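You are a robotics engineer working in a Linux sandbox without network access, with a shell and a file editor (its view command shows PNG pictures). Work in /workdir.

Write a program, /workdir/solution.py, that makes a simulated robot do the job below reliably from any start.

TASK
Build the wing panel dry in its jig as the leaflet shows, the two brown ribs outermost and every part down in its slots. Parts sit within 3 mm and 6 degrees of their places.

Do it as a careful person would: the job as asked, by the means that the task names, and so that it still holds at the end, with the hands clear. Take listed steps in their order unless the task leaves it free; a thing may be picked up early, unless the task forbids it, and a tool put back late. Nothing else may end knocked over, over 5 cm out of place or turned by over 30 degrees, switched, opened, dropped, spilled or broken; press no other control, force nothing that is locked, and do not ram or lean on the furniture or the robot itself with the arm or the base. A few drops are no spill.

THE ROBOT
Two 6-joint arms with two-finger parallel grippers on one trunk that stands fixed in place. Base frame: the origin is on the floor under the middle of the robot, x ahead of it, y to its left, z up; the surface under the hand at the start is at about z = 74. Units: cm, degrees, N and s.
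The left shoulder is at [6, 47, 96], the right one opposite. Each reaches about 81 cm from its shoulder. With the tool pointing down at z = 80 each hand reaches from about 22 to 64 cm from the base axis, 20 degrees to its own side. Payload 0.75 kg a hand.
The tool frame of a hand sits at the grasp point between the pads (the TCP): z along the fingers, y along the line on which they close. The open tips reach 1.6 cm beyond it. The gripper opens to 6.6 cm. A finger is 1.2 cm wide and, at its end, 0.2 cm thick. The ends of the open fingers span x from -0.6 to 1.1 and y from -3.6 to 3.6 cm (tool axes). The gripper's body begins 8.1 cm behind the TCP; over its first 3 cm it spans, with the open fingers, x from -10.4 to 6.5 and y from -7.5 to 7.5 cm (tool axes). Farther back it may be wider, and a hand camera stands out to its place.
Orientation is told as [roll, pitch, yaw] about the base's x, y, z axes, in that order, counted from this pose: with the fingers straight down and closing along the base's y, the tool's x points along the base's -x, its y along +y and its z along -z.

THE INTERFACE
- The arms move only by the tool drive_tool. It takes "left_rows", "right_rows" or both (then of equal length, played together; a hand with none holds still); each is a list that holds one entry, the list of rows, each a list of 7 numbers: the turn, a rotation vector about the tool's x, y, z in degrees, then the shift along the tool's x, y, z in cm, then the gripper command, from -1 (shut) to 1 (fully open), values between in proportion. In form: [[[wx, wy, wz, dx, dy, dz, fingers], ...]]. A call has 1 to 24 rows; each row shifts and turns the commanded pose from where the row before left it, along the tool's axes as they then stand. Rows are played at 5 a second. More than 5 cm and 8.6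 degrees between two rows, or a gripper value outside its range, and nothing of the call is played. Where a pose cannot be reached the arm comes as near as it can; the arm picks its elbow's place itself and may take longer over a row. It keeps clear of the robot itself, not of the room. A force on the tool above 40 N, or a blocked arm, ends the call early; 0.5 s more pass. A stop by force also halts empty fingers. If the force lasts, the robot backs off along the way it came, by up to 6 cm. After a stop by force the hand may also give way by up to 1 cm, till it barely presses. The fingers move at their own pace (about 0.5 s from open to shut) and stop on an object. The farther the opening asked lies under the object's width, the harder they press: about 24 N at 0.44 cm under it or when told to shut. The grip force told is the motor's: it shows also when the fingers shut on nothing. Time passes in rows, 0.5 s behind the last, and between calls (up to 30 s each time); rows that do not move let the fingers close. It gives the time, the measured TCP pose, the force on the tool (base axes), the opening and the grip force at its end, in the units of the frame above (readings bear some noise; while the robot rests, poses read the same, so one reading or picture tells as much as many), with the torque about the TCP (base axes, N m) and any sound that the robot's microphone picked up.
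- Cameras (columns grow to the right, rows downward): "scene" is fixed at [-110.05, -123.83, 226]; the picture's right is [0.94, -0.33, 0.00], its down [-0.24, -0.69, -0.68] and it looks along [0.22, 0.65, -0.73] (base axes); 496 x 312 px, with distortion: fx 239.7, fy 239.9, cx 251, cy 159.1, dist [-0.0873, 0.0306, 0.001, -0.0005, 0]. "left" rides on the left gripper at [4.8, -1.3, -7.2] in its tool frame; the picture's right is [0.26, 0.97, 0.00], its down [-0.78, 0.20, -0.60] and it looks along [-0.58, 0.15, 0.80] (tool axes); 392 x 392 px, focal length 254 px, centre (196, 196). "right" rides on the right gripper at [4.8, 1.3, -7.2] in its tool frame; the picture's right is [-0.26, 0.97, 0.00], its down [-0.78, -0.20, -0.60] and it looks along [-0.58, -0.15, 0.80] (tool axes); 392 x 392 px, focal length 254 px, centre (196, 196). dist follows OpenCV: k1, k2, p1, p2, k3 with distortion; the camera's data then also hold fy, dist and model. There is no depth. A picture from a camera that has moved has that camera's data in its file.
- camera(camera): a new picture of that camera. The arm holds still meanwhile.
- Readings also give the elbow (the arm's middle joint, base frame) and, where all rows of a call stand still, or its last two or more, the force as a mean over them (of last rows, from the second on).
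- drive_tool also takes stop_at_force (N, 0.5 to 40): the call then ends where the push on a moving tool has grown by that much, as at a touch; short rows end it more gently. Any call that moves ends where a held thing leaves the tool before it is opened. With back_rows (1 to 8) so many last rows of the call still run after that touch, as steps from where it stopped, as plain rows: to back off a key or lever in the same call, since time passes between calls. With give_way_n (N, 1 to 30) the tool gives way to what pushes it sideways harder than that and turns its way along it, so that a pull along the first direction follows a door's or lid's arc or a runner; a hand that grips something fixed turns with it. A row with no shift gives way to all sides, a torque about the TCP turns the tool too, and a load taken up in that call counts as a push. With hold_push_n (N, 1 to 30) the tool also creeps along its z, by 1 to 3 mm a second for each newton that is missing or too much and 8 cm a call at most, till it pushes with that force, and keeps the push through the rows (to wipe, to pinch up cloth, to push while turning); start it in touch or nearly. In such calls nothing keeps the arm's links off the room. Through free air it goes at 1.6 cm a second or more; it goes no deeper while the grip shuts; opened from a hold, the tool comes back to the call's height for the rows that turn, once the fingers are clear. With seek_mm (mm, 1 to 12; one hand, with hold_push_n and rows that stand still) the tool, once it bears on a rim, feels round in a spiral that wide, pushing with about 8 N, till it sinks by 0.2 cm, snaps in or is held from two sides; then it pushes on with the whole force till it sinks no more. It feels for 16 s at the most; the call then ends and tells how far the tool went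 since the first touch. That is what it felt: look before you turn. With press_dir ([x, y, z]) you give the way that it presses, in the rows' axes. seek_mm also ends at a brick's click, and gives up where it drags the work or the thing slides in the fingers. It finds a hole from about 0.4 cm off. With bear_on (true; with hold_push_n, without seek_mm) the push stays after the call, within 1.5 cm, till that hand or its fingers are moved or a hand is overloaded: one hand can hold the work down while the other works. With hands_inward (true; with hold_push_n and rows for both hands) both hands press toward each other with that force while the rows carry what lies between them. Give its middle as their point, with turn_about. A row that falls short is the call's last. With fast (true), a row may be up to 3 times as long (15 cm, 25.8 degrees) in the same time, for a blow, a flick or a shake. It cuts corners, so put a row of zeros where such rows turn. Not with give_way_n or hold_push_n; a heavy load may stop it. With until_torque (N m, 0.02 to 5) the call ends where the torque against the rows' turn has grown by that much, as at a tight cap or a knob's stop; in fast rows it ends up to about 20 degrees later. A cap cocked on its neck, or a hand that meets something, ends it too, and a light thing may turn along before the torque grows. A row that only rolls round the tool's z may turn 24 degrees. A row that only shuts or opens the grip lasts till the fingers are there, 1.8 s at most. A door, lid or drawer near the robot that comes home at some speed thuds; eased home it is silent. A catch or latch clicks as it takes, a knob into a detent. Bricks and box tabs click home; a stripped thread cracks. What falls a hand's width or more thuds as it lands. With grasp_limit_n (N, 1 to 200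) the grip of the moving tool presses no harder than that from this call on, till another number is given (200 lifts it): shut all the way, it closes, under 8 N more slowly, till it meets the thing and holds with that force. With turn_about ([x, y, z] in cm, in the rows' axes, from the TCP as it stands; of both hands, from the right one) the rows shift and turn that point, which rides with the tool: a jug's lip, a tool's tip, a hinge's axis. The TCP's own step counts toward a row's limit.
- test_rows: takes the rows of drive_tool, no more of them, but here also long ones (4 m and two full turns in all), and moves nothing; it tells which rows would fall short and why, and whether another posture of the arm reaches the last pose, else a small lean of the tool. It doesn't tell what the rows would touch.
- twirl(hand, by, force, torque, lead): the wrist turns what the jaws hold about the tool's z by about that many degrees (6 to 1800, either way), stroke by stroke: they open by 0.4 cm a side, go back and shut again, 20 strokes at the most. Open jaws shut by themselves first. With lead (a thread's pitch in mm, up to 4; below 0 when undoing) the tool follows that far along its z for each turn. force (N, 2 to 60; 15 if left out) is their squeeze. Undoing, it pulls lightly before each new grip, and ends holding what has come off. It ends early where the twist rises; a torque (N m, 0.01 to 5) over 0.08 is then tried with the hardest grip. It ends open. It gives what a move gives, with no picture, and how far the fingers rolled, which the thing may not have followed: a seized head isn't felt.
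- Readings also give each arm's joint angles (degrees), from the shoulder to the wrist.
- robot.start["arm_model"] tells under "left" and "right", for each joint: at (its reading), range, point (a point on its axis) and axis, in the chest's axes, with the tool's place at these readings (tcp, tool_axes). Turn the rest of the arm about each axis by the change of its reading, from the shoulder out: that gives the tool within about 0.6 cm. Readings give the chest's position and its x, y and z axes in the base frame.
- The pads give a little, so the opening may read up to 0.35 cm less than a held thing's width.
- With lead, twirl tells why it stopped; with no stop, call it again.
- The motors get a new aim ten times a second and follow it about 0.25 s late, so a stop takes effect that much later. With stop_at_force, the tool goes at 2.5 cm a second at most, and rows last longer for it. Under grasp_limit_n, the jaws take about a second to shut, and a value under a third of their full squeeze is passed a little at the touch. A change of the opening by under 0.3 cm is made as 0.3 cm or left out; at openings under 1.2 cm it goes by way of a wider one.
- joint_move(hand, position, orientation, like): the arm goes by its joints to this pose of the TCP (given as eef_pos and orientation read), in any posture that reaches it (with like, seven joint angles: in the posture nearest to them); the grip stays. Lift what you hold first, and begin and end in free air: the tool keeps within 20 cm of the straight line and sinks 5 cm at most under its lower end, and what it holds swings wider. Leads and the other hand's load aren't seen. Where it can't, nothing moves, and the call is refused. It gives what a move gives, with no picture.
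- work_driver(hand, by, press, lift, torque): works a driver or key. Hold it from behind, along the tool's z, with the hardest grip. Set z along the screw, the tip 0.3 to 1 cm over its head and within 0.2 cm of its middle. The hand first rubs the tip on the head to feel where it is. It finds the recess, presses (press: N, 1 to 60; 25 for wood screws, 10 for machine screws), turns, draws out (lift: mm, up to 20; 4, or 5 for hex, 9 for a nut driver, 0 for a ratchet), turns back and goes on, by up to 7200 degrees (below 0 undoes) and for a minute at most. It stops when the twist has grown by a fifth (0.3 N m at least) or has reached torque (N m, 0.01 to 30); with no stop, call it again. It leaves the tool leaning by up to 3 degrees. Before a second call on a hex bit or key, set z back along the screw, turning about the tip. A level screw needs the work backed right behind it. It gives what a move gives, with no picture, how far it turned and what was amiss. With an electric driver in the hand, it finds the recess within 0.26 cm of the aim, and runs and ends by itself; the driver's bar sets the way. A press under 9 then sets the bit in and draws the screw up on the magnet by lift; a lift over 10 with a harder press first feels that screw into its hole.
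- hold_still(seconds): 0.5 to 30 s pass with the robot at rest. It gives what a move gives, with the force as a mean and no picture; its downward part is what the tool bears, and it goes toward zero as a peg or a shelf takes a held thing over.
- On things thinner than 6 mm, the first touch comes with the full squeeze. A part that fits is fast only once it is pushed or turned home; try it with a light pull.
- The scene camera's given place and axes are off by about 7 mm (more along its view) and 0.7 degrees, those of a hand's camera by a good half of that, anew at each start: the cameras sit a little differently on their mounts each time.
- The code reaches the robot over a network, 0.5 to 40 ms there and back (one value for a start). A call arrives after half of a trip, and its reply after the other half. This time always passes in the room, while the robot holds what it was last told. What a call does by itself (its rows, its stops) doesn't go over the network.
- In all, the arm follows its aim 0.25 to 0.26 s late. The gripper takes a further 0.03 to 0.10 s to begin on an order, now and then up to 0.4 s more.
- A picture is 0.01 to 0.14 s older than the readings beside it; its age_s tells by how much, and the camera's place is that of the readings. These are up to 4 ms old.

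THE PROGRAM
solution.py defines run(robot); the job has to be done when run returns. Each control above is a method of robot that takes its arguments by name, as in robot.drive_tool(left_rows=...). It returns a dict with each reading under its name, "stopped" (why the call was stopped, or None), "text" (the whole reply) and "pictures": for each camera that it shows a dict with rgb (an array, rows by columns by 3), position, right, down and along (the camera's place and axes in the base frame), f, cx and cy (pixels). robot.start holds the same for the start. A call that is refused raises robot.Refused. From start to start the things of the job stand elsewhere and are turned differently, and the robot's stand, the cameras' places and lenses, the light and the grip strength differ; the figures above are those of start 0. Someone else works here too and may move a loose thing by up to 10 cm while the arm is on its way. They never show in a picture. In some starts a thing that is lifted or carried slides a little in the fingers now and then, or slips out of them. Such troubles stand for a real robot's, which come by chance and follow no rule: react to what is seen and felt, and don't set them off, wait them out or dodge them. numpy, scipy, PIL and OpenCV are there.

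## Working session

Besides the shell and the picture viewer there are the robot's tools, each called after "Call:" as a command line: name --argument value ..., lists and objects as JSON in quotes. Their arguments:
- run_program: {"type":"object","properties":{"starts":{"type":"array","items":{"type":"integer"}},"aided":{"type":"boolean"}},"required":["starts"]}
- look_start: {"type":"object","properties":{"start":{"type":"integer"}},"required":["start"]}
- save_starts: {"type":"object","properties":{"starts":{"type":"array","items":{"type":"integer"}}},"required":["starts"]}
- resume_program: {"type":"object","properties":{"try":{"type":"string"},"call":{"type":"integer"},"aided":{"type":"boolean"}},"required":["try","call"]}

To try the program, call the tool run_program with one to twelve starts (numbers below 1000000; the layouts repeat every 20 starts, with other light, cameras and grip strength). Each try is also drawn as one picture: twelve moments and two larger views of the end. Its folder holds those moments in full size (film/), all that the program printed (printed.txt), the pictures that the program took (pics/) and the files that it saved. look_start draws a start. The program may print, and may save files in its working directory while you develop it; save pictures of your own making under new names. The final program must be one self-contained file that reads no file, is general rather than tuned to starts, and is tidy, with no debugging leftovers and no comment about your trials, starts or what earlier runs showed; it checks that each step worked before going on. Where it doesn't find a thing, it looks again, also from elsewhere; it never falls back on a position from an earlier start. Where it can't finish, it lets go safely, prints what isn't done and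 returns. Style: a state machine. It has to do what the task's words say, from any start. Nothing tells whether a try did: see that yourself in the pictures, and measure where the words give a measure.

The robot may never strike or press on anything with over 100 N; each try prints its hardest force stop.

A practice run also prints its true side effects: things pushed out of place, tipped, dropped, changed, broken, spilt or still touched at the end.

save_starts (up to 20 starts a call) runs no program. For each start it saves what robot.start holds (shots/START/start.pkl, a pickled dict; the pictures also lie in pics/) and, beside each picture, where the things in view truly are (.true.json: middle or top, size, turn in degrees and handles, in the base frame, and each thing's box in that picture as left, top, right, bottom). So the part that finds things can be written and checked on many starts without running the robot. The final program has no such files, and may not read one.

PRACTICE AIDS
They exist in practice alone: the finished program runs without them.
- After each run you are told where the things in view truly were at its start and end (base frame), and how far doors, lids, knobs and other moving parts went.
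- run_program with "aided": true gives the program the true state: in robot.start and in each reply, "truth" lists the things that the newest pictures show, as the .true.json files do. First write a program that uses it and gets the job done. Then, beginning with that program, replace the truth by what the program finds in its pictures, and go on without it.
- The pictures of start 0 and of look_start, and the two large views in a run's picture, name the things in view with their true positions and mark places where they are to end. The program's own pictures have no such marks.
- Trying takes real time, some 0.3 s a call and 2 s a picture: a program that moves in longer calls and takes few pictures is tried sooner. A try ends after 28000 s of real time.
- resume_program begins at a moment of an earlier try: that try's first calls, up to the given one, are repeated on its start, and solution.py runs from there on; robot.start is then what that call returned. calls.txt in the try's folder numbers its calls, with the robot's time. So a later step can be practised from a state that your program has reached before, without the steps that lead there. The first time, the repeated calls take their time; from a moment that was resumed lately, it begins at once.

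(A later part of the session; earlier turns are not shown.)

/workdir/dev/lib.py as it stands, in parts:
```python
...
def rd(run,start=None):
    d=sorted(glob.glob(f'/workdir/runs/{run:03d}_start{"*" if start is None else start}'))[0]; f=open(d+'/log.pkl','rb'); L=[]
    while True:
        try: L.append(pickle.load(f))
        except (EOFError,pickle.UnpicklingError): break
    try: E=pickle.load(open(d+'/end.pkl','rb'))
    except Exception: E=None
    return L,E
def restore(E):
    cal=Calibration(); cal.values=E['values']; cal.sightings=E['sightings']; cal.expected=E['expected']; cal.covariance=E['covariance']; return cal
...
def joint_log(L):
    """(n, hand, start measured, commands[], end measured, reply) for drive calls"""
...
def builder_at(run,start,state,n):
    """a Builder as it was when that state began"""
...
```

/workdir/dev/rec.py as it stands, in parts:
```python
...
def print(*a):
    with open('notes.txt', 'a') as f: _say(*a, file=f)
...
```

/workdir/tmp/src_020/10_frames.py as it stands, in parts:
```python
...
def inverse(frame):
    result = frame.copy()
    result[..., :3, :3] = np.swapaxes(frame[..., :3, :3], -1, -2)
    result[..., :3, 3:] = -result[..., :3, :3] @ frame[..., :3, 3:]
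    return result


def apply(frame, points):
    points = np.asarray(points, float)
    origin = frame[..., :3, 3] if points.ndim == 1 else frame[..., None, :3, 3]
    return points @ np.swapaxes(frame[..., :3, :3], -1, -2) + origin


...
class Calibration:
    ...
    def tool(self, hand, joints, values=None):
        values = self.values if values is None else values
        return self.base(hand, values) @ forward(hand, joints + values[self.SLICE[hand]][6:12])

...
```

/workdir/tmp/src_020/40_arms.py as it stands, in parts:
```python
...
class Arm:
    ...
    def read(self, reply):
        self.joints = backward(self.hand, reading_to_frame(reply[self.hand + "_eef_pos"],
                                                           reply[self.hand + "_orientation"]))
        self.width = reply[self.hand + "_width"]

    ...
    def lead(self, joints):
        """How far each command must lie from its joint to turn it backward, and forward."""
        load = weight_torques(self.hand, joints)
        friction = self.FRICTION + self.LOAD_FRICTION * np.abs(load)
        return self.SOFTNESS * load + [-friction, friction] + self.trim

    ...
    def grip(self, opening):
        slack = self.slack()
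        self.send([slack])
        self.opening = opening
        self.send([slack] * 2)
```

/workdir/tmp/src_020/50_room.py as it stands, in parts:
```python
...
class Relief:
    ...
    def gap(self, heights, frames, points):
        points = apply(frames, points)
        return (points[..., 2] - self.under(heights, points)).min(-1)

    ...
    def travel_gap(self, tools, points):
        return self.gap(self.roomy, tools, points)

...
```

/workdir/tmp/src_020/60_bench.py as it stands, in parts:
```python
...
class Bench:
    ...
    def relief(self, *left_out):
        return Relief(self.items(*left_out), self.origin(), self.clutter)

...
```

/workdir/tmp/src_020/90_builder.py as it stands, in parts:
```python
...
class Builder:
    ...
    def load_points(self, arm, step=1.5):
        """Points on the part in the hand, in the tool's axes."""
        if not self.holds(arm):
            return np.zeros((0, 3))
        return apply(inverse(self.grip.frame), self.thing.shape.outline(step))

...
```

Call:
run_program --starts '[100,101,102,103,104,105,106,107,108,109,110,111]'

```text
start 100: the program ran to its end; ended at 1766 s after 937 calls; force stops 0; side effects: none; picture: runs/020_start100/film.png
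truly, at the start (base frame, cm): main spar middle [39.4, 1.3, 76.0], turned -98.0 degrees; rear spar middle [35.4, 1.9, 75.5], turned -98.0 degrees; end rib middle [63.7, 40.8, 76.1], turned -96.0 degrees; foam core rib middle [64.5, 47.7, 76.1], turned -96.0 degrees; foam core rib middle [64.1, 44.2, 76.1], turned -96.0 degrees; foam core rib middle [63.3, 37.3, 76.1], turned -96.0 degrees; foam core rib middle [62.9, 33.8, 76.1], turned -96.0 degrees; foam core rib middle [62.2, 26.8, 76.1], turned -96.0 degrees; end rib middle [62.6, 30.3, 76.1], turned -96.0 degrees; servo mount middle [43.4, 47.3, 75.5], turned -30.0 degrees; servo mount middle [39.5, 25.4, 75.5], turned -12.0 degrees; carbon tube middle [45.3, -25.9, 75.9], turned 6.0 degrees; spruce stringer middle [45.7, -29.9, 75.8], turned 6.0 degrees; leading edge strip middle [46.2, -34.6, 76.5], turned 6.0 degrees; trailing edge strip middle [63.8, -46.3, 74.6], turned 6.0 degrees; spar holder middle [37.4, 1.6, 74.8], turned -98.0 degrees
truly, at the end (base frame, cm): main spar middle [52.2, 1.5, 77.6], turned -90.0 degrees; rear spar middle [59.7, 1.5, 77.1], turned -90.0 degrees; foam core rib middle [55.2, -3.5, 77.7], turned -91.0 degrees; foam core rib middle [55.2, 11.5, 77.7], turned -91.0 degrees; foam core rib middle [55.2, -8.5, 77.7], turned -91.0 degrees; foam core rib middle [55.2, 1.5, 77.7], turned -91.0 degrees; foam core rib middle [55.2, 6.5, 77.7], turned -91.0 degrees; end rib middle [55.2, -13.5, 77.7], turned -91.0 degrees; servo mount middle [56.1, -6.0, 77.7], turned -90.0 degrees; servo mount middle [56.0, 9.0, 77.7], turned -90.0 degrees; carbon tube middle [50.1, 1.8, 78.4], turned 90.0 degrees; spruce stringer middle [57.7, 1.6, 78.2], turned 90.0 degrees; leading edge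 strip middle [47.6, 1.6, 77.3], turned -90.0 degrees; trailing edge strip middle [63.8, 1.4, 76.8], turned -90.0 degrees; blue mailer left front ear middle [38.0, -66.0, 74.1], turned to -0.0 degrees (shut 90.0, open 0.0); blue mailer left inner wall middle [46.7, -58.1, 74.1], turned to 0.0 degrees (shut 90.0, open 0.0)
truly, parts that move: blue mailer left inner wall turns from 90 (shut) to 0 (open) degrees: 0 at the start, 0 to 0 on the way, 0 at the end; blue mailer left front ear turns from 90 (shut) to 0 (open) degrees: -0 at the start, -0 to -0 on the way, -0 at the end
seated 15 troubles 3 the trailing edge is not where it was calls 937 clock 1765.8 cpu 226

start 101: the program ran to its end; ended at 1304 s after 690 calls; force stops 0; side effects: wing stringer is still touched; picture: runs/020_start101/film.png
truly, at the start (base frame, cm): main spar middle [34.0, -18.0, 76.0], turned -87.0 degrees; rear spar middle [30.0, -18.3, 75.5], turned -87.0 degrees; end rib middle [55.4, 19.1, 76.1], turned -97.0 degrees; foam core rib middle [56.2, 26.1, 76.1], turned -97.0 degrees; foam core rib middle [55.8, 22.6, 76.1], turned -97.0 degrees; foam core rib middle [55.0, 15.7, 76.1], turned -97.0 degrees; foam core rib middle [54.5, 12.2, 76.1], turned -97.0 degrees; foam core rib middle [53.7, 5.2, 76.1], turned -97.0 degrees; end rib middle [54.1, 8.7, 76.1], turned -97.0 degrees; servo mount middle [32.7, 22.1, 75.5], turned -77.0 degrees; servo mount middle [34.6, 7.6, 75.5], turned 170.0 degrees; carbon tube middle [41.7, -43.5, 75.9], turned 6.0 degrees; spruce stringer middle [42.1, -47.5, 75.8], turned 6.0 degrees; leading edge strip middle [47.2, -66.6, 75.1], turned -176.0 degrees; trailing edge strip middle [43.2, -58.4, 76.0], turned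 6.0 degrees; spar holder middle [32.0, -18.1, 74.8], turned -87.0 degrees
truly, at the end (base frame, cm): main spar middle [47.2, -18.4, 77.8], turned 90.0 degrees; rear spar middle [54.7, -18.6, 77.1], turned 90.0 degrees; end rib middle [50.2, -33.5, 77.8], turned -90.0 degrees; foam core rib middle [50.2, -28.5, 77.8], turned -90.0 degrees; foam core rib middle [50.2, -23.5, 77.8], turned -91.0 degrees; foam core rib middle [50.2, -18.5, 77.7], turned -91.0 degrees; foam core rib middle [50.2, -13.5, 77.7], turned -91.0 degrees; foam core rib middle [50.1, -8.5, 78.0], turned -91.0 degrees; end rib middle [50.1, -3.5, 77.7], turned -90.0 degrees; servo mount middle [51.0, -11.1, 77.7], turned -91.0 degrees; servo mount middle [50.9, -26.0, 77.7], turned -90.0 degrees; carbon tube middle [45.0, -18.3, 78.5], turned -90.0 degrees; spruce stringer middle [53.7, -23.3, 80.2], turned -63.0 degrees; leading edge strip middle [47.2, -66.6, 75.1], turned -176.0 degrees; trailing edge strip middle [43.2, -58.4, 76.0], turned 6.0 degrees; wing panel leaflet middle [75.7, -28.4, 87.3], turned -86.0 degrees
truly, parts that move: blue mailer left inner wall turns from 90 (shut) to 0 (open) degrees: 0 at the start, 0 to 0 on the way, 0 at the end; blue mailer left front ear turns from 90 (shut) to 0 (open) degrees: -0 at the start, -0 to -0 on the way, -0 at the end; blue mailer left outer wall turns from 90 (shut) to 0 (open) degrees: -0 at the start, -0 to -0 on the way, -0 at the end; blue mailer left back ear turns from 90 (shut) to 0 (open) degrees: 0 at the start, 0 to 0 on the way, 0 at the end; blue mailer left wall top turns from 90 (shut) to 0 (open) degrees: 0 at the start, 0 to 0 on the way, 0 at the end
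seated 12 troubles 21 row 1 steps farther than a row can; nothing moved calls 672 clock 1302.4 cpu 178

start 102: the program ran to its end; ended at 2481 s after 1158 calls; force stops 0; side effects: none; picture: runs/020_start102/film.png
truly, at the start (base frame, cm): main spar middle [34.7, 4.9, 76.0], turned -87.0 degrees; rear spar middle [30.7, 4.7, 75.5], turned -87.0 degrees; end rib middle [50.0, 32.7, 76.1], turned -87.0 degrees; foam core rib middle [49.6, 39.7, 76.1], turned -87.0 degrees; foam core rib middle [49.8, 36.2, 76.1], turned -87.0 degrees; foam core rib middle [50.2, 29.2, 76.1], turned -87.0 degrees; foam core rib middle [50.4, 25.7, 76.1], turned -87.0 degrees; foam core rib middle [50.8, 18.7, 76.1], turned -87.0 degrees; end rib middle [50.6, 22.2, 76.1], turned -87.0 degrees; servo mount middle [36.3, 42.0, 75.5], turned -17.0 degrees; carbon tube middle [48.4, -27.3, 75.9], turned 2.0 degrees; spruce stringer middle [48.6, -31.2, 75.8], turned 2.0 degrees; leading edge strip middle [48.7, -36.0, 76.5], turned 2.0 degrees; trailing edge strip middle [56.1, -49.3, 74.6], turned -1.0 degrees; rib holder middle [50.2, 29.2, 74.7], turned -87.0 degrees; spar holder middle [32.7, 4.8, 74.8], turned -87.0 degrees
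truly, at the end (base frame, cm): main spar middle [47.2, -3.5, 77.6], turned -90.0 degrees; rear spar middle [54.7, -3.5, 77.1], turned -90.0 degrees; end rib middle [50.2, 11.5, 77.7], turned -91.0 degrees; foam core rib middle [50.2, -3.5, 77.7], turned -90.0 degrees; foam core rib middle [50.2, -13.5, 77.7], turned -90.0 degrees; foam core rib middle [50.2, -8.5, 77.7], turned -90.0 degrees; foam core rib middle [50.2, 6.5, 77.7], turned -90.0 degrees; foam core rib middle [50.2, 1.5, 77.7], turned -91.0 degrees; end rib middle [50.2, -18.5, 77.7], turned -90.0 degrees; servo mount middle [51.1, 4.0, 77.7], turned -90.0 degrees; servo mount middle [51.0, -10.9, 77.7], turned -90.0 degrees; carbon tube middle [45.1, -3.4, 78.4], turned -90.0 degrees; spruce stringer middle [52.7, -3.5, 78.2], turned -90.0 degrees; leading edge strip middle [42.6, -3.4, 77.3], turned -90.0 degrees; trailing edge strip middle [58.8, -3.6, 76.8], turned -90.0 degrees; blue mailer left inner wall middle [41.7, -63.1, 74.1], turned to 0.0 degrees (shut 90.0, open 0.0)
truly, parts that move: blue mailer left inner wall turns from 90 (shut) to 0 (open) degrees: 0 at the start, 0 to 0 on the way, 0 at the end; blue mailer left front ear turns from 90 (shut) to 0 (open) degrees: -0 at the start, -0 to -0 on the way, -0 at the end; blue mailer left outer wall turns from 90 (shut) to 0 (open) degrees: -0 at the start, -0 to -0 on the way, -0 at the end; blue mailer left back ear turns from 90 (shut) to 0 (open) degrees: 0 at the start, 0 to 0 on the way, 0 at the end; blue mailer left wall top turns from 90 (shut) to 0 (open) degrees: 0 at the start, 0 to 0 on the way, 0 at the end; blue mailer left lid wing turns from 90 (shut) to 0 (open) degrees: 0 at the start, 0 to 0 on the way, 0 at the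 end; blue mailer front wall turns from 90 (shut) to 0 (open) degrees: 0 at the start, 0 to 0 on the way, 0 at the end
seated 15 troubles 20 the trailing edge is not where it was calls 1158 clock 2480.6 cpu 649

start 103: the program ran to its end; ended at 1812 s after 985 calls; force stops 0; side effects: none; picture: runs/020_start103/film.png
truly, at the start (base frame, cm): main spar middle [42.8, -9.7, 76.0], turned -88.0 degrees; rear spar middle [38.8, -9.9, 75.5], turned -88.0 degrees; end rib middle [56.6, 26.3, 76.1], turned -83.0 degrees; foam core rib middle [55.7, 33.2, 76.1], turned -83.0 degrees; foam core rib middle [56.1, 29.7, 76.1], turned -83.0 degrees; foam core rib middle [57.0, 22.8, 76.1], turned -83.0 degrees; foam core rib middle [57.4, 19.3, 76.1], turned -83.0 degrees; foam core rib middle [58.3, 12.4, 76.1], turned -83.0 degrees; end rib middle [57.8, 15.8, 76.1], turned -83.0 degrees; servo mount middle [40.9, 16.7, 75.5], turned 92.0 degrees; servo mount middle [37.6, 24.9, 75.5], turned 96.0 degrees; carbon tube middle [53.0, -38.5, 75.9], turned -8.0 degrees; spruce stringer middle [52.5, -42.5, 75.8], turned -8.0 degrees; leading edge strip middle [51.9, -47.2, 76.5], turned -8.0 degrees; trailing edge strip middle [56.0, -57.9, 75.8], turned -156.0 degrees; rib holder middle [57.0, 22.8, 74.7], turned -83.0 degrees
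truly, at the end (base frame, cm): main spar middle [52.2, -13.5, 77.6], turned -90.0 degrees; rear spar middle [59.7, -13.5, 77.1], turned -90.0 degrees; end rib middle [55.2, -28.4, 77.7], turned -90.0 degrees; foam core rib middle [55.2, -23.5, 77.7], turned -90.0 degrees; foam core rib middle [55.2, -18.4, 77.7], turned -90.0 degrees; foam core rib middle [55.2, -13.4, 77.7], turned -90.0 degrees; foam core rib middle [55.2, -8.5, 77.7], turned -90.0 degrees; foam core rib middle [55.2, -3.4, 77.7], turned -90.0 degrees; end rib middle [55.2, 1.6, 77.7], turned -90.0 degrees; servo mount middle [55.9, -5.9, 77.7], turned -89.0 degrees; servo mount middle [56.0, -21.0, 77.7], turned -90.0 degrees; carbon tube middle [50.1, -13.5, 78.4], turned 90.0 degrees; spruce stringer middle [57.7, -13.5, 78.2], turned -90.0 degrees; leading edge strip middle [47.6, -13.5, 77.3], turned -90.0 degrees; trailing edge strip middle [63.8, -13.5, 76.8], turned -90.0 degrees; strip holder middle [51.9, -46.7, 75.0], turned -98.0 degrees
truly, parts that move: blue mailer left inner wall turns from 90 (shut) to 0 (open) degrees: 0 at the start, 0 to 0 on the way, 0 at the end
seated 15 troubles 3 the carbon tube is not down in its slots calls 985 clock 1812.5 cpu 228

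start 104: the program ran to its end; ended at 1408 s after 748 calls; force stops 0; side effects: none; picture: runs/020_start104/film.png
truly, at the start (base frame, cm): main spar middle [36.1, -7.8, 76.0], turned -85.0 degrees; rear spar middle [32.1, -8.2, 75.5], turned -85.0 degrees; end rib middle [55.1, 34.3, 76.1], turned -90.0 degrees; foam core rib middle [55.1, 41.3, 76.1], turned -90.0 degrees; foam core rib middle [55.1, 37.8, 76.1], turned -90.0 degrees; foam core rib middle [55.1, 30.8, 76.1], turned -90.0 degrees; foam core rib middle [55.2, 27.3, 76.1], turned -90.0 degrees; foam core rib middle [55.2, 20.3, 76.1], turned -90.0 degrees; end rib middle [55.2, 23.8, 76.1], turned -90.0 degrees; servo mount middle [33.6, 40.2, 75.5], turned 38.0 degrees; servo mount middle [37.8, 26.7, 75.5], turned -103.0 degrees; carbon tube middle [43.1, -29.6, 75.9], turned 1.0 degrees; spruce stringer middle [43.2, -33.6, 75.8], turned 1.0 degrees; leading edge strip middle [43.2, -38.3, 76.5], turned 1.0 degrees; trailing edge strip middle [52.0, -44.7, 76.0], turned -179.0 degrees; spar holder middle [34.1, -8.0, 74.8], turned -85.0 degrees
truly, at the end (base frame, cm): main spar middle [47.2, -3.5, 77.6], turned -90.0 degrees; rear spar middle [54.7, -3.5, 77.1], turned -90.0 degrees; end rib middle [50.2, 11.5, 77.7], turned -90.0 degrees; foam core rib middle [50.2, -8.5, 77.7], turned -90.0 degrees; foam core rib middle [50.2, -13.5, 77.7], turned -90.0 degrees; foam core rib middle [50.2, -3.5, 77.7], turned -90.0 degrees; foam core rib middle [50.2, 6.5, 77.7], turned -90.0 degrees; foam core rib middle [50.2, 1.5, 77.7], turned -90.0 degrees; servo mount middle [51.0, 3.9, 77.7], turned -90.0 degrees; servo mount middle [51.0, -10.9, 77.7], turned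 -90.0 degrees; carbon tube middle [45.1, -3.6, 78.4], turned -90.0 degrees; spruce stringer middle [52.7, -3.5, 78.2], turned -90.0 degrees; leading edge strip middle [42.6, -3.5, 77.3], turned -90.0 degrees; trailing edge strip middle [58.8, -3.6, 76.8], turned -90.0 degrees; blue mailer left inner wall middle [41.7, -63.1, 74.1], turned to 0.0 degrees (shut 90.0, open 0.0); blue mailer left wall top middle [41.7, -66.5, 74.1], turned to 0.0 degrees (shut 90.0, open 0.0)
truly, parts that move: blue mailer left inner wall turns from 90 (shut) to 0 (open) degrees: 0 at the start, 0 to 0 on the way, 0 at the end; blue mailer left wall top turns from 90 (shut) to 0 (open) degrees: 0 at the start, 0 to 0 on the way, 0 at the end; blue mailer left outer wall turns from 90 (shut) to 0 (open) degrees: -0 at the start, -0 to -0 on the way, -0 at the end
seated 15 troubles 0 None calls 748 clock 1407.5 cpu 176

start 105: the program ran to its end; ended at 1328 s after 700 calls; force stops 0; side effects: none; picture: runs/020_start105/film.png
truly, at the start (base frame, cm): main spar middle [35.0, -7.9, 76.0], turned -87.0 degrees; rear spar middle [31.0, -8.1, 75.5], turned -87.0 degrees; end rib middle [54.0, 33.0, 76.1], turned -98.0 degrees; foam core rib middle [55.0, 39.9, 76.1], turned -98.0 degrees; foam core rib middle [54.5, 36.4, 76.1], turned -98.0 degrees; foam core rib middle [53.5, 29.5, 76.1], turned -98.0 degrees; foam core rib middle [53.0, 26.1, 76.1], turned -98.0 degrees; foam core rib middle [52.0, 19.1, 76.1], turned -98.0 degrees; end rib middle [52.5, 22.6, 76.1], turned -98.0 degrees; servo mount middle [33.5, 27.0, 75.5], turned 80.0 degrees; servo mount middle [40.2, 37.5, 75.5], turned -90.0 degrees; carbon tube middle [42.3, -30.1, 75.9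], turned 1.0 degrees; spruce stringer middle [42.4, -34.1, 75.8], turned 1.0 degrees; leading edge strip middle [42.5, -38.8, 76.5], turned 1.0 degrees; trailing edge strip middle [51.6, -48.3, 76.0], turned -153.0 degrees; spar holder middle [33.0, -8.0, 74.8], turned -87.0 degrees
truly, at the end (base frame, cm): main spar middle [47.2, -3.5, 77.6], turned -90.0 degrees; rear spar middle [54.7, -3.5, 77.1], turned -90.0 degrees; end rib middle [50.2, 11.5, 77.7], turned -90.0 degrees; foam core rib middle [50.2, -3.5, 77.7], turned -90.0 degrees; foam core rib middle [50.2, -13.5, 77.7], turned -90.0 degrees; foam core rib middle [50.2, -8.5, 77.7], turned -90.0 degrees; foam core rib middle [50.2, 1.5, 77.7], turned -90.0 degrees; foam core rib middle [50.2, 6.5, 77.7], turned -90.0 degrees; end rib middle [50.2, -18.5, 77.7], turned -90.0 degrees; servo mount middle [51.0, 3.9, 77.7], turned -90.0 degrees; servo mount middle [51.0, -10.9, 77.7], turned -90.0 degrees; carbon tube middle [45.1, -3.4, 78.4], turned -90.0 degrees; spruce stringer middle [52.7, -3.4, 78.2], turned -90.0 degrees; leading edge strip middle [42.6, -3.6, 77.3], turned -90.0 degrees; trailing edge strip middle [58.8, -3.5, 76.8], turned -90.0 degrees; blue mailer left inner wall middle [41.7, -63.1, 74.1], turned to 0.0 degrees (shut 90.0, open 0.0)
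truly, parts that move: blue mailer left outer wall turns from 90 (shut) to 0 (open) degrees: -0 at the start, -0 to -0 on the way, -0 at the end; blue mailer left inner wall turns from 90 (shut) to 0 (open) degrees: 0 at the start, 0 to 0 on the way, 0 at the end
seated 15 troubles 0 None calls 700 clock 1328.1 cpu 182

start 106: the program ran to its end; ended at 1616 s after 842 calls; force stops 0; side effects: none; picture: runs/020_start106/film.png
truly, at the start (base frame, cm): main spar middle [38.3, -15.7, 76.0], turned -90.0 degrees; rear spar middle [29.5, -17.7, 74.9], turned 89.0 degrees; end rib middle [57.3, 17.9, 76.1], turned -88.0 degrees; foam core rib middle [57.0, 24.9, 76.1], turned -88.0 degrees; foam core rib middle [57.2, 21.4, 76.1], turned -88.0 degrees; foam core rib middle [57.5, 14.4, 76.1], turned -88.0 degrees; foam core rib middle [57.6, 10.9, 76.1], turned -88.0 degrees; foam core rib middle [57.9, 3.9, 76.1], turned -88.0 degrees; end rib middle [57.7, 7.4, 76.1], turned -88.0 degrees; servo mount middle [35.8, 11.3, 75.5], turned -159.0 degrees; servo mount middle [42.5, 23.6, 75.5], turned -140.0 degrees; carbon tube middle [41.2, -42.3, 75.9], turned 11.0 degrees; spruce stringer middle [42.0, -46.2, 75.8], turned 11.0 degrees; leading edge strip middle [42.9, -50.8, 76.5], turned 11.0 degrees; trailing edge strip middle [63.5, -62.7, 74.6], turned -173.0 degrees; spar holder middle [36.3, -15.7, 74.8], turned -90.0 degrees
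truly, at the end (base frame, cm): main spar middle [47.2, -18.5, 77.6], turned -90.0 degrees; rear spar middle [54.7, -18.5, 77.1], turned -90.0 degrees; end rib middle [50.2, -3.5, 77.7], turned -90.0 degrees; foam core rib middle [50.2, -18.5, 77.7], turned -90.0 degrees; foam core rib middle [50.2, -28.5, 77.7], turned -90.0 degrees; foam core rib middle [50.2, -23.5, 77.7], turned -90.0 degrees; foam core rib middle [50.2, -13.5, 77.7], turned -90.0 degrees; foam core rib middle [50.2, -8.4, 77.7], turned -90.0 degrees; end rib middle [50.2, -33.5, 77.7], turned -90.0 degrees; servo mount middle [51.0, -10.9, 77.7], turned -90.0 degrees; servo mount middle [51.0, -25.9, 77.7], turned -90.0 degrees; carbon tube middle [45.1, -18.3, 78.4], turned 90.0 degrees; spruce stringer middle [52.7, -18.6, 78.2], turned -90.0 degrees; leading edge strip middle [42.6, -18.6, 77.3], turned -90.0 degrees; trailing edge strip middle [58.9, -18.5, 76.8], turned -90.0 degrees; strip holder middle [42.9, -50.5, 75.0], turned -79.0 degrees
truly, parts that move: blue mailer left inner wall turns from 90 (shut) to 0 (open) degrees: 0 at the start, 0 to 0 on the way, 0 at the end; blue mailer left front ear turns from 90 (shut) to 0 (open) degrees: -0 at the start, -0 to -0 on the way, -0 at the end; blue mailer left outer wall turns from 90 (shut) to 0 (open) degrees: -0 at the start, -0 to -0 on the way, -0 at the end; blue mailer left wall top turns from 90 (shut) to 0 (open) degrees: 0 at the start, 0 to 0 on the way, 0 at the end; blue mailer left back ear turns from 90 (shut) to 0 (open) degrees: 0 at the start, 0 to 0 on the way, 0 at the end; blue mailer left lid wing turns from 90 (shut) to 0 (open) degrees: 0 at the start, 0 to 0 on the way, 0 at the end; door lever turns from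 0 (shut) to 40 (open) degrees: -0 at the start, -0 to -0 on the way, -0 at the end
seated 15 troubles 1 the carbon tube is not down in its slots calls 842 clock 1616.4 cpu 222

start 107: the program ran to its end; ended at 1283 s after 695 calls; force stops 0; side effects: none; picture: runs/020_start107/film.png
truly, at the start (base frame, cm): main spar middle [33.2, -8.0, 76.0], turned -90.0 degrees; rear spar middle [29.2, -8.0, 75.5], turned -90.0 degrees; end rib middle [54.6, 36.9, 76.1], turned -86.0 degrees; foam core rib middle [54.1, 43.9, 76.1], turned -86.0 degrees; foam core rib middle [54.3, 40.4, 76.1], turned -86.0 degrees; foam core rib middle [54.9, 33.4, 76.1], turned -86.0 degrees; foam core rib middle [55.1, 29.9, 76.1], turned -86.0 degrees; foam core rib middle [55.7, 22.9, 76.1], turned -86.0 degrees; end rib middle [55.4, 26.4, 76.1], turned -86.0 degrees; servo mount middle [40.7, 32.7, 75.5], turned 119.0 degrees; carbon tube middle [46.7, -28.8, 75.9], turned 0.0 degrees; spruce stringer middle [46.7, -32.8, 75.8], turned 0.0 degrees; leading edge strip middle [45.5, -50.1, 75.1], turned 179.0 degrees; trailing edge strip middle [46.7, -43.8, 76.0], turned 0.0 degrees; spar holder middle [31.2, -8.0, 74.8], turned -90.0 degrees; rib holder middle [54.9, 33.4, 74.7], turned -86.0 degrees
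truly, at the end (base frame, cm): main spar middle [47.2, -3.5, 77.6], turned -90.0 degrees; rear spar middle [54.7, -3.5, 77.1], turned -90.0 degrees; end rib middle [50.2, 11.5, 77.7], turned -90.0 degrees; foam core rib middle [50.2, -3.5, 77.7], turned -90.0 degrees; foam core rib middle [50.2, -8.5, 77.7], turned -91.0 degrees; foam core rib middle [50.2, -13.5, 77.7], turned -91.0 degrees; foam core rib middle [50.2, 6.5, 77.7], turned -90.0 degrees; foam core rib middle [50.2, 1.5, 77.7], turned -90.0 degrees; end rib middle [50.2, -18.5, 77.7], turned -91.0 degrees; servo mount middle [51.0, -11.0, 77.7], turned -90.0 degrees; servo mount middle [50.9, 4.0, 77.7], turned -90.0 degrees; carbon tube middle [45.1, -3.4, 78.4], turned -90.0 degrees; spruce stringer middle [52.7, -3.5, 78.2], turned -90.0 degrees; leading edge strip middle [42.5, -3.6, 77.3], turned -90.0 degrees; trailing edge strip middle [58.9, -3.6, 76.8], turned -90.0 degrees; blue mailer left inner wall middle [41.7, -63.1, 74.1], turned to 0.0 degrees (shut 90.0, open 0.0)
truly, parts that move: blue mailer left inner wall turns from 90 (shut) to 0 (open) degrees: 0 at the start, 0 to 0 on the way, 0 at the end; blue mailer left front ear turns from 90 (shut) to 0 (open) degrees: -0 at the start, -0 to -0 on the way, -0 at the end; blue mailer left outer wall turns from 90 (shut) to 0 (open) degrees: -0 at the start, -0 to -0 on the way, -0 at the end; blue mailer left back ear turns from 90 (shut) to 0 (open) degrees: 0 at the start, 0 to 0 on the way, 0 at the end; blue mailer front wall turns from 90 (shut) to 0 (open) degrees: 0 at the start, 0 to 0 on the way, 0 at the end; blue mailer left lid wing turns from 90 (shut) to 0 (open) degrees: 0 at the start, 0 to 0 on the way, 0 at the end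; blue mailer left wall top turns from 90 (shut) to 0 (open) degrees: 0 at the start, 0 to 0 on the way, 0 at the end
seated 15 troubles 0 None calls 695 clock 1283.2 cpu 177

start 108: the program ran to its end; ended at 1698 s after 871 calls; force stops 0; side effects: none; picture: runs/020_start108/film.png
truly, at the start (base frame, cm): main spar middle [41.2, -7.7, 76.0], turned -84.0 degrees; rear spar middle [37.2, -8.2, 75.5], turned -84.0 degrees; end rib middle [60.2, 29.7, 76.1], turned -86.0 degrees; foam core rib middle [59.6, 36.7, 76.1], turned -86.0 degrees; foam core rib middle [59.9, 33.2, 76.1], turned -86.0 degrees; foam core rib middle [60.4, 26.2, 76.1], turned -86.0 degrees; foam core rib middle [60.7, 22.7, 76.1], turned -86.0 degrees; foam core rib middle [61.2, 15.7, 76.1], turned -86.0 degrees; end rib middle [61.0, 19.2, 76.1], turned -86.0 degrees; servo mount middle [37.7, 15.7, 75.5], turned -31.0 degrees; servo mount middle [37.0, 28.2, 75.5], turned 86.0 degrees; carbon tube middle [47.0, -32.4, 75.9], turned -11.0 degrees; spruce stringer middle [46.2, -36.4, 75.8], turned -11.0 degrees; leading edge strip middle [45.3, -41.0, 76.5], turned -11.0 degrees; trailing edge strip middle [58.9, -56.0, 74.8], turned -141.0 degrees; spar holder middle [39.2, -7.9, 74.8], turned -84.0 degrees
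truly, at the end (base frame, cm): main spar middle [52.2, -8.5, 77.6], turned -90.0 degrees; rear spar middle [59.7, -8.5, 77.1], turned -90.0 degrees; end rib middle [55.3, 6.6, 77.7], turned -90.0 degrees; foam core rib middle [55.2, -18.4, 77.7], turned -90.0 degrees; foam core rib middle [55.2, -13.4, 77.7], turned -90.0 degrees; foam core rib middle [55.2, -8.4, 77.7], turned -90.0 degrees; foam core rib middle [55.2, -3.5, 77.7], turned -90.0 degrees; foam core rib middle [55.2, 1.6, 77.7], turned -90.0 degrees; end rib middle [55.2, -23.4, 77.7], turned -90.0 degrees; servo mount middle [56.0, -15.9, 77.7], turned -90.0 degrees; servo mount middle [56.0, -1.0, 77.7], turned -90.0 degrees; carbon tube middle [50.2, -8.3, 78.4], turned -90.0 degrees; spruce stringer middle [57.7, -8.5, 78.2], turned -90.0 degrees; leading edge strip middle [47.6, -8.6, 77.3], turned -90.0 degrees; trailing edge strip middle [63.8, -8.5, 76.8], turned -90.0 degrees; blue mailer left inner wall middle [46.7, -68.1, 74.1], turned to -0.0 degrees (shut 90.0, open 0.0)
truly, parts that move: blue mailer left inner wall turns from 90 (shut) to 0 (open) degrees: 0 at the start, 0 to 0 on the way, -0 at the end
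seated 15 troubles 2 the carbon tube is not down in its slots calls 871 clock 1697.6 cpu 256

start 109: the program ran to its end; ended at 1540 s after 804 calls; force stops 0; side effects: none; picture: runs/020_start109/film.png
truly, at the start (base frame, cm): main spar middle [32.3, -2.0, 76.0], turned -91.0 degrees; rear spar middle [30.4, 5.7, 75.5], turned -91.0 degrees; end rib middle [62.0, 36.8, 76.1], turned -90.0 degrees; foam core rib middle [62.0, 43.8, 76.1], turned -90.0 degrees; foam core rib middle [62.0, 40.3, 76.1], turned -90.0 degrees; foam core rib middle [62.0, 33.3, 76.1], turned -90.0 degrees; foam core rib middle [62.0, 29.8, 76.1], turned -90.0 degrees; foam core rib middle [62.1, 22.8, 76.1], turned -90.0 degrees; end rib middle [62.1, 26.3, 76.1], turned -90.0 degrees; servo mount middle [40.8, 39.1, 75.5], turned -78.0 degrees; servo mount middle [41.5, 20.7, 75.5], turned -51.0 degrees; carbon tube middle [49.6, -29.5, 75.9], turned -20.0 degrees; spruce stringer middle [48.2, -33.2, 75.8], turned -20.0 degrees; leading edge strip middle [46.6, -37.6, 76.5], turned -20.0 degrees; trailing edge strip middle [44.4, -43.5, 76.0], turned -20.0 degrees; spar holder middle [30.3, -1.9, 74.8], turned -91.0 degrees
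truly, at the end (base frame, cm): main spar middle [47.2, -3.5, 77.6], turned -90.0 degrees; rear spar middle [54.7, -3.5, 77.1], turned -90.0 degrees; end rib middle [50.2, 11.5, 77.7], turned -90.0 degrees; foam core rib middle [50.2, -13.5, 77.7], turned -90.0 degrees; foam core rib middle [50.2, -8.4, 77.7], turned -90.0 degrees; foam core rib middle [50.2, 1.5, 77.7], turned -90.0 degrees; foam core rib middle [50.2, 6.5, 77.7], turned -90.0 degrees; foam core rib middle [50.2, -3.5, 77.7], turned -90.0 degrees; end rib middle [50.2, -18.5, 77.7], turned -90.0 degrees; servo mount middle [50.9, -10.9, 77.7], turned -90.0 degrees; servo mount middle [51.0, 4.1, 77.7], turned -90.0 degrees; carbon tube middle [45.1, -3.4, 78.4], turned 90.0 degrees; spruce stringer middle [52.7, -3.5, 78.2], turned -90.0 degrees; leading edge strip middle [42.6, -3.4, 77.3], turned -90.0 degrees; trailing edge strip middle [58.9, -3.4, 76.8], turned -90.0 degrees; blue mailer left inner wall middle [41.7, -63.1, 74.1], turned to 0.0 degrees (shut 90.0, open 0.0)
truly, parts that move: blue mailer left inner wall turns from 90 (shut) to 0 (open) degrees: 0 at the start, 0 to 0 on the way, 0 at the end; blue mailer left front ear turns from 90 (shut) to 0 (open) degrees: -0 at the start, -0 to -0 on the way, -0 at the end; blue mailer left outer wall turns from 90 (shut) to 0 (open) degrees: -0 at the start, -0 to -0 on the way, -0 at the end; blue mailer left back ear turns from 90 (shut) to 0 (open) degrees: 0 at the start, 0 to 0 on the way, 0 at the end; blue mailer front wall turns from 90 (shut) to 0 (open) degrees: 0 at the start, 0 to 0 on the way, 0 at the end; blue mailer left lid wing turns from 90 (shut) to 0 (open) degrees: 0 at the start, 0 to 0 on the way, 0 at the end
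seated 15 troubles 2 the trailing edge is not where it was calls 804 clock 1540.1 cpu 262

start 110: the program ran to its end; ended at 1983 s after 1098 calls; force stops 0; side effects: none; picture: runs/020_start110/film.png
truly, at the start (base frame, cm): main spar middle [32.2, 2.3, 76.0], turned -90.0 degrees; rear spar middle [28.2, 2.3, 75.5], turned -90.0 degrees; end rib middle [55.8, 37.6, 76.1], turned -78.0 degrees; foam core rib middle [54.4, 44.5, 76.1], turned -78.0 degrees; foam core rib middle [55.1, 41.1, 76.1], turned -78.0 degrees; foam core rib middle [56.5, 34.2, 76.1], turned -78.0 degrees; foam core rib middle [57.2, 30.8, 76.1], turned -78.0 degrees; foam core rib middle [58.6, 23.9, 76.1], turned -78.0 degrees; end rib middle [57.9, 27.3, 76.1], turned -78.0 degrees; servo mount middle [31.0, 34.4, 75.5], turned 144.0 degrees; servo mount middle [40.7, 26.7, 75.5], turned 41.0 degrees; carbon tube middle [43.6, -21.6, 75.9], turned 4.0 degrees; spruce stringer middle [43.9, -25.6, 75.8], turned 4.0 degrees; leading edge strip middle [44.2, -30.3, 76.5], turned 4.0 degrees; trailing edge strip middle [49.4, -40.3, 75.4], turned 169.0 degrees; spar holder middle [30.2, 2.3, 74.8], turned -90.0 degrees
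truly, at the end (base frame, cm): main spar middle [47.2, 1.6, 77.6], turned -90.0 degrees; rear spar middle [54.7, 1.6, 77.1], turned -90.0 degrees; end rib middle [50.2, 16.5, 77.7], turned -90.0 degrees; foam core rib middle [50.2, 11.6, 77.7], turned -90.0 degrees; foam core rib middle [50.3, -8.5, 77.7], turned -90.0 degrees; foam core rib middle [50.2, 6.6, 77.7], turned -90.0 degrees; foam core rib middle [50.3, 1.5, 77.7], turned -90.0 degrees; foam core rib middle [50.3, -3.4, 77.7], turned -90.0 degrees; end rib middle [50.3, -13.5, 77.7], turned -90.0 degrees; servo mount middle [51.0, 9.1, 77.7], turned -90.0 degrees; servo mount middle [51.0, -5.8, 77.7], turned -90.0 degrees; carbon tube middle [45.2, 1.6, 78.4], turned -90.0 degrees; spruce stringer middle [52.8, 1.5, 78.2], turned -90.0 degrees; leading edge strip middle [42.6, 1.5, 77.3], turned -90.0 degrees; trailing edge strip middle [58.9, 1.6, 76.8], turned -90.0 degrees; blue mailer left inner wall middle [41.7, -58.1, 74.1], turned to 0.0 degrees (shut 90.0, open 0.0)
truly, parts that move: blue mailer left inner wall turns from 90 (shut) to 0 (open) degrees: 0 at the start, 0 to 0 on the way, 0 at the end; blue mailer left outer wall turns from 90 (shut) to 0 (open) degrees: -0 at the start, -0 to -0 on the way, -0 at the end; blue mailer left back ear turns from 90 (shut) to 0 (open) degrees: 0 at the start, 0 to 0 on the way, 0 at the end; blue mailer left lid wing turns from 90 (shut) to 0 (open) degrees: 0 at the start, 0 to 0 on the way, 0 at the end; blue mailer left front ear turns from 90 (shut) to 0 (open) degrees: -0 at the start, -0 to -0 on the way, -0 at the end; blue mailer front wall turns from 90 (shut) to 0 (open) degrees: 0 at the start, 0 to 0 on the way, 0 at the end; blue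 mailer left wall top turns from 90 (shut) to 0 (open) degrees: 0 at the start, 0 to 0 on the way, 0 at the end
seated 15 troubles 1 the servo mount is not where it was calls 1098 clock 1982.8 cpu 271

start 111: the program ran to its end; ended at 1492 s after 768 calls; force stops 0; side effects: none; picture: runs/020_start111/film.png
truly, at the start (base frame, cm): main spar middle [33.0, -9.0, 76.0], turned -89.0 degrees; rear spar middle [29.0, -9.1, 75.5], turned -89.0 degrees; end rib middle [62.7, 26.2, 76.1], turned -86.0 degrees; foam core rib middle [62.2, 33.2, 76.1], turned -86.0 degrees; foam core rib middle [62.4, 29.7, 76.1], turned -86.0 degrees; foam core rib middle [62.9, 22.8, 76.1], turned -86.0 degrees; foam core rib middle [63.2, 19.3, 76.1], turned -86.0 degrees; foam core rib middle [63.7, 12.3, 76.1], turned -86.0 degrees; end rib middle [63.4, 15.8, 76.1], turned -86.0 degrees; servo mount middle [43.8, 12.2, 75.5], turned 109.0 degrees; servo mount middle [34.4, 24.9, 75.5], turned -12.0 degrees; carbon tube middle [44.8, -35.7, 75.9], turned 1.0 degrees; spruce stringer middle [44.8, -39.7, 75.8], turned 1.0 degrees; leading edge strip middle [44.9, -44.4, 76.5], turned 1.0 degrees; trailing edge strip middle [53.1, -57.1, 74.6], turned 0.0 degrees; spar holder middle [31.0, -9.1, 74.8], turned -89.0 degrees
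truly, at the end (base frame, cm): main spar middle [47.2, -13.5, 77.6], turned -90.0 degrees; rear spar middle [54.7, -13.5, 77.1], turned 90.0 degrees; end rib middle [50.2, 1.5, 77.7], turned -90.0 degrees; foam core rib middle [50.3, -18.5, 77.7], turned -90.0 degrees; foam core rib middle [50.3, -23.5, 77.7], turned -90.0 degrees; foam core rib middle [50.3, -13.5, 77.7], turned -90.0 degrees; foam core rib middle [50.2, -8.5, 77.7], turned -90.0 degrees; foam core rib middle [50.2, -3.5, 77.7], turned -90.0 degrees; end rib middle [50.3, -28.5, 77.7], turned -90.0 degrees; servo mount middle [51.0, -5.9, 77.7], turned -90.0 degrees; servo mount middle [51.0, -20.9, 77.7], turned -90.0 degrees; carbon tube middle [45.2, -13.5, 78.4], turned 90.0 degrees; spruce stringer middle [52.8, -13.6, 78.2], turned -90.0 degrees; leading edge strip middle [42.6, -13.5, 77.3], turned -90.0 degrees; trailing edge strip middle [58.9, -13.5, 76.8], turned -90.0 degrees; strip holder middle [44.9, -44.0, 75.0], turned -89.0 degrees
seated 15 troubles 0 None calls 768 clock 1492.5 cpu 202
```

```bash
cd /workdir; grep -v '^     ' runs/020_start101/notes.txt | sed -n '/examined carbon/,$p' | cut -c1-190 | head -120
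```

```text
   examined carbon tube [ 41.95 -42.98  75.78] up [ 0. -0.  1.] heading 97
[628] approach carbon tube right cost 0.1 lean 0 at [-0.   -2.5   0.15] [ 41.95 -42.98  75.78] up [ 0. -0.  1.] heading 97
   located carbon tube 0.49 166 [-0.03 -0.03  0.01 -0.05 -0.    0.02] max [0.03 0.03 0.02]
[631] pick
   width 0.9 grasp [-0.08  0.    0.06  0.   -0.19  0.  ]
[638] carry
[639] aim
   located carbon tube 0.62 206 [-0.01  0.06  0.12 -1.03 -0.13  0.25] max [0.08 0.09 0.42]
   in hand [-0.06 -0.    0.17  0.13  1.03  0.24] width 0.9
[643] insert
[648] release
[651] inspect
   located carbon tube 0.51 247 [-0.02 -0.13  0.05  0.04 -0.19  0.06] max [0.04 0.14 0.06]
   SEAT [ 45.08 -17.91  77.81] OK
[655] examine
   examined stringer [ 42.42 -46.99  75.71] up [-0.03 -0.    1.  ] heading 97
[661] approach stringer right cost 0.2 lean 0 at [-0.   -2.5   0.05] [ 42.42 -46.99  75.71] up [-0.03 -0.    1.  ] heading 97
   located stringer 0.51 262 [-0.04  0.   -0.01  0.03  0.28  0.01] max [0.   0.04 0.02]
[664] pick
   width 0.49 grasp [-0.02  0.    0.03  0.   -0.    0.  ]
[671] carry
[672] aim
   INTERRUPTED the stringer has left the fingers
   TROUBLE 1 the stringer has left the fingers
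[672] recover
REFUSED drive_tool row 1 steps farther than a row can; nothing moved
   INTERRUPTED row 1 steps farther than a row can; nothing moved
   TROUBLE 2 row 1 steps farther than a row can; nothing moved
[672] recover
REFUSED drive_tool row 1 steps farther than a row can; nothing moved
   INTERRUPTED row 1 steps farther than a row can; nothing moved
   TROUBLE 3 row 1 steps farther than a row can; nothing moved
[672] recover
REFUSED drive_tool row 1 steps farther than a row can; nothing moved
   INTERRUPTED row 1 steps farther than a row can; nothing moved
   TROUBLE 4 row 1 steps farther than a row can; nothing moved
[672] recover
REFUSED drive_tool row 1 steps farther than a row can; nothing moved
   INTERRUPTED row 1 steps farther than a row can; nothing moved
   TROUBLE 5 row 1 steps farther than a row can; nothing moved
[672] recover
REFUSED drive_tool row 1 steps farther than a row can; nothing moved
   INTERRUPTED row 1 steps farther than a row can; nothing moved
   TROUBLE 6 row 1 steps farther than a row can; nothing moved
[672] recover
REFUSED drive_tool row 1 steps farther than a row can; nothing moved
   INTERRUPTED row 1 steps farther than a row can; nothing moved
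   TROUBLE 7 row 1 steps farther than a row can; nothing moved
[672] recover
REFUSED drive_tool row 1 steps farther than a row can; nothing moved
   INTERRUPTED row 1 steps farther than a row can; nothing moved
   TROUBLE 8 row 1 steps farther than a row can; nothing moved
[672] recover
REFUSED drive_tool row 1 steps farther than a row can; nothing moved
   INTERRUPTED row 1 steps farther than a row can; nothing moved
   TROUBLE 9 row 1 steps farther than a row can; nothing moved
[672] recover
REFUSED drive_tool row 1 steps farther than a row can; nothing moved
   INTERRUPTED row 1 steps farther than a row can; nothing moved
   TROUBLE 10 row 1 steps farther than a row can; nothing moved
[672] recover
REFUSED drive_tool row 1 steps farther than a row can; nothing moved
   INTERRUPTED row 1 steps farther than a row can; nothing moved
   TROUBLE 11 row 1 steps farther than a row can; nothing moved
[672] recover
REFUSED drive_tool row 1 steps farther than a row can; nothing moved
   INTERRUPTED row 1 steps farther than a row can; nothing moved
   TROUBLE 12 row 1 steps farther than a row can; nothing moved
[672] recover
REFUSED drive_tool row 1 steps farther than a row can; nothing moved
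   INTERRUPTED row 1 steps farther than a row can; nothing moved
   TROUBLE 13 row 1 steps farther than a row can; nothing moved
[672] recover
REFUSED drive_tool row 1 steps farther than a row can; nothing moved
   INTERRUPTED row 1 steps farther than a row can; nothing moved
   TROUBLE 14 row 1 steps farther than a row can; nothing moved
[672] recover
REFUSED drive_tool row 1 steps farther than a row can; nothing moved
   INTERRUPTED row 1 steps farther than a row can; nothing moved
   TROUBLE 15 row 1 steps farther than a row can; nothing moved
[672] recover
REFUSED drive_tool row 1 steps farther than a row can; nothing moved
   INTERRUPTED row 1 steps farther than a row can; nothing moved
   TROUBLE 16 row 1 steps farther than a row can; nothing moved
[672] recover
REFUSED drive_tool row 1 steps farther than a row can; nothing moved
   INTERRUPTED row 1 steps farther than a row can; nothing moved
   TROUBLE 17 row 1 steps farther than a row can; nothing moved
[672] recover
REFUSED drive_tool row 1 steps farther than a row can; nothing moved
   INTERRUPTED row 1 steps farther than a row can; nothing moved
   TROUBLE 18 row 1 steps farther than a row can; nothing moved
[672] recover
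REFUSED drive_tool row 1 steps farther than a row can; nothing moved
   INTERRUPTED row 1 steps farther than a row can; nothing moved
   TROUBLE 19 row 1 steps farther than a row can; nothing moved
Not done, since row 1 steps farther than a row can; nothing moved. Not in place: stringer (1), leading edge (1), trailing edge (1).
```

```bash
cd /workdir && grep -h "TROUBLE\|STOPPED" runs/020_start102/notes.txt | cut -c1-150; for s in 100 103 106 108 109 110; do echo $s; grep -h "TROUBLE\|STOPPED\|press" runs/020_start$s/notes.txt | cut -c1-150; done
```

```text
   TROUBLE 1 the end rib is not where it was
   TROUBLE 2 the end rib is not where it was
   TROUBLE 1 the end rib is not where it was
   TROUBLE 2 the end rib is not where it was
   TROUBLE 1 a foam rib was not found
  STOPPED 405 stopped in row 3 (right hand): the held thing left the tool; the commanded pose is now the measured one
   TROUBLE 1 stopped in row 3 (right hand): the held thing left the tool; the commanded pose is now the measured one
   TROUBLE 2 the foam rib is not where it was
   TROUBLE 1 the foam rib is not where it was
   TROUBLE 2 a foam rib was not found
   TROUBLE 3 a foam rib was not found
   TROUBLE 4 the foam rib is not where it was
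   TROUBLE 5 the foam rib is not where it was
   TROUBLE 6 the foam rib is not where it was
   TROUBLE 7 the fingers missed the foam rib
   TROUBLE 8 the fingers missed the foam rib
   TROUBLE 9 the fingers missed the foam rib
   TROUBLE 10 the fingers missed the foam rib
   TROUBLE 11 the foam rib did not go into its slots
   TROUBLE 1 the fingers missed the trailing edge
   TROUBLE 2 the trailing edge is not where it was
100
   TROUBLE 1 the jig was not seen often enough
   TROUBLE 2 the jig was not seen often enough
   TROUBLE 1 the trailing edge is not where it was
[885] press trailing edge right way [-1.31 -0.03 -0.86] z [ 0.56  0.32 -0.77]
[904] press trailing edge left way [-0.03  0.08 -0.52] z [ 0.37 -0.37 -0.85]
103
   TROUBLE 1 the carbon tube is not down in its slots
   TROUBLE 2 the carbon tube is not down in its slots
   TROUBLE 3 the carbon tube is not down in its slots
[953] press trailing edge right way [ 0.01  0.02 -0.45] z [ 0.29  0.29 -0.91]
106
   TROUBLE 1 the carbon tube is not down in its slots
108
   TROUBLE 1 the carbon tube is not where it was
[738] press trailing edge right way [-1.17 -0.03 -0.85] z [ 0.51  0.14 -0.85]
   TROUBLE 1 the carbon tube is not down in its slots
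109
  STOPPED 731 stopped in row 4 (right hand): the held thing left the tool; the commanded pose is now the measured one
   TROUBLE 1 stopped in row 4 (right hand): the held thing left the tool; the commanded pose is now the measured one
   TROUBLE 2 the trailing edge is not where it was
110
   TROUBLE 1 the servo mount is not where it was
```

```bash
cd /workdir && cat > tmp/a101.py <<'E'
exec(open('/workdir/dev/lib.py').read())
L,E=rd(20,101); cal=restore(E)
B=builder_at(20,101,'carry',671); rel=B.relief(); arm=B.grip.arm
pts=B.load_points(arm)
for n,h,q0,Q,q1,r in joint_log(L):
    if 671<=n<=673:
        print(n,h,'start',q0,'end',q1, r['stopped'], r[h+'_width'], r[h+'_wrist_force'], r[h+'_torque'],r['clock']); print(r['text'][-300:])
        for q in list(Q[::2])+[Q[-1]]:
            g=q-arm.lead(q).mean(0); T=B.calibration.tool(h,g); P=apply(T,pts)
            print(n,g,T[:3,3],'ends',apply(T@inverse(B.grip.frame),[[0,-16.3,0],[0,16.3,0]]).ravel(),'gap',rel.travel_gap(T,pts).round(2), rel.gap(rel.exact,T,pts).round(2))
        T=B.calibration.tool(h,q1); P=apply(T,pts);print('meas',T[:3,3],'low',P[P[:,2].argmin()],'gap',rel.travel_gap(T,pts).round(2))
E
python3 tmp/a101.py
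```

```text
671 right start [  1.61  28.14 111.    -5.21  41.3   -0.67] end [  1.63  24.19 110.39  -5.08  46.26  -0.76] None 0.49 [-0.6, 0.2, -3.3] [-0.02, -0.03, -0.01] 1297.8
t_width: 0.49
right_finger_force: 21.4
right_joint angles: [1.6, 24.2, 0.0, 110.3, -5.0, 46.3, -0.9]
right_elbow: [23.7, -46.5, 120.91]
right joints allow a turn about the tool's z of: [170.0, -170.0]
chest position: [-0.0, -0.02, 96.0]
chest axes: [[1.0, 0.0, 0.0], [0.0, 1.0, 0.0], [0.0, 0.0, 1.0]]
671 [  1.61  28.09 111.03  -5.06  41.35  -0.79] [ 45.25 -46.58  76.94] ends [ 58.59 -45.11  75.36  26.2  -48.8   75.29] gap -2.22 -0.05
671 [  1.61  26.49 111.02  -5.2   42.49  -0.69] [ 45.38 -46.63  78.04] ends [ 58.74 -45.17  76.57  26.34 -48.84  76.23] gap -1.28 0.95
671 [  1.61  24.39 110.33  -4.96  44.83  -1.14] [ 45.69 -46.59  79.73] ends [ 59.05 -45.08  78.36  26.67 -48.86  77.77] gap 0.26 2.53
671 [  1.62  23.43 110.16  -4.9   45.95  -1.21] [ 45.68 -46.59  80.45] ends [ 59.04 -45.08  79.08  26.66 -48.86  78.49] gap 0.98 3.25
671 [  1.62  23.43 110.16  -4.9   45.95  -1.21] [ 45.68 -46.59  80.45] ends [ 59.04 -45.08  79.08  26.66 -48.86  78.49] gap 0.98 3.25
meas [ 45.2  -46.64  79.84] low [ 58.5  -44.91  78.15] gap 0.65
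672 right start [  1.63  24.19 110.39  -5.08  46.26  -0.76] end [ 25.09  45.54  65.83  -3.97  69.78 119.87] None 1.2 [-4.5, -14.6, 1.6] [-0.05, 0.08, 0.4] 1302.4
: 1.2
right_finger_force: 21.2
right_joint angles: [25.1, 45.6, 0.0, 65.7, -3.9, 69.8, 119.8]
right_elbow: [29.2, -36.11, 112.71]
right joints allow a turn about the tool's z of: [50.0, -290.0]
chest position: [-0.0, -0.04, 96.0]
chest axes: [[1.0, 0.0, 0.0], [0.0, 1.0, 0.0002], [0.0, -0.0002, 1.0]]
672 [  1.62  23.43 110.16  -4.9   45.95  -1.21] [ 45.68 -46.59  80.45] ends [ 59.04 -45.08  79.08  26.66 -48.86  78.49] gap 0.98 3.25
672 [  3.41  24.67 107.36  -4.7   49.34   5.69] [ 46.1  -45.31  80.66] ends [ 59.5  -45.05  78.91  26.91 -45.8   79.25] gap 1.4 3.66
672 [  6.51  26.03 102.03  -4.14  53.63  18.95] [ 47.73 -42.84  81.83] ends [ 60.94 -45.05  80.08  28.78 -39.77  80.41] gap 2.58 4.84
672 [ 9.63 27.94 96.77 -3.61 57.18 32.35] [ 49.15 -40.17  82.61] ends [ 61.74 -44.78  80.87  31.1  -33.65  81.18] gap 3.37 5.06
672 [12.75 30.14 91.58 -3.14 60.24 45.84] [ 50.37 -37.33  83.16] ends [ 61.88 -44.2   81.44  33.83 -27.58  81.71] gap 2.34 2.72
672 [15.86 32.59 86.5  -2.74 62.85 59.41] [ 51.34 -34.38  83.47] ends [ 61.39 -43.25  81.76  36.91 -21.73  81.99] gap 2.62 2.72
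672 [18.98 35.24 81.48 -2.42 65.11 73.06] [ 52.08 -31.33  83.56] ends [ 60.32 -41.91  81.87  40.25 -16.22  82.04] gap 2.71 2.73
672 [22.1  38.07 76.57 -2.21 67.   86.78] [ 52.56 -28.21  83.41] ends [ 58.69 -40.14  81.75  43.74 -11.18  81.85] gap 2.61 2.64
672 [ 25.23  41.06  71.83  -2.11  68.56 100.57] [ 52.76 -25.07  83.01] ends [ 56.57 -37.93  81.39  47.25  -6.69  81.41] gap 2.19 2.19
672 [ 28.36  44.31  67.26  -2.12  69.7  114.43] [ 52.67 -21.92  82.24] ends [ 54.03 -35.27  80.65  50.68  -2.84  80.59] gap 1.39 1.48
672 [ 29.85  46.31  65.36  -2.15  69.31 121.04] [ 52.59 -20.4   81.29] ends [ 52.76 -33.82  79.69  52.32  -1.22  79.65] gap 0.54 0.7
672 [ 29.85  46.31  65.36  -2.15  69.31 121.04] [ 52.59 -20.4   81.29] ends [ 52.76 -33.82  79.69  52.32  -1.22  79.65] gap 0.54 0.7
meas [ 54.69 -24.97  81.8 ] low [55.12 -5.84 79.65] gap 1.21
```

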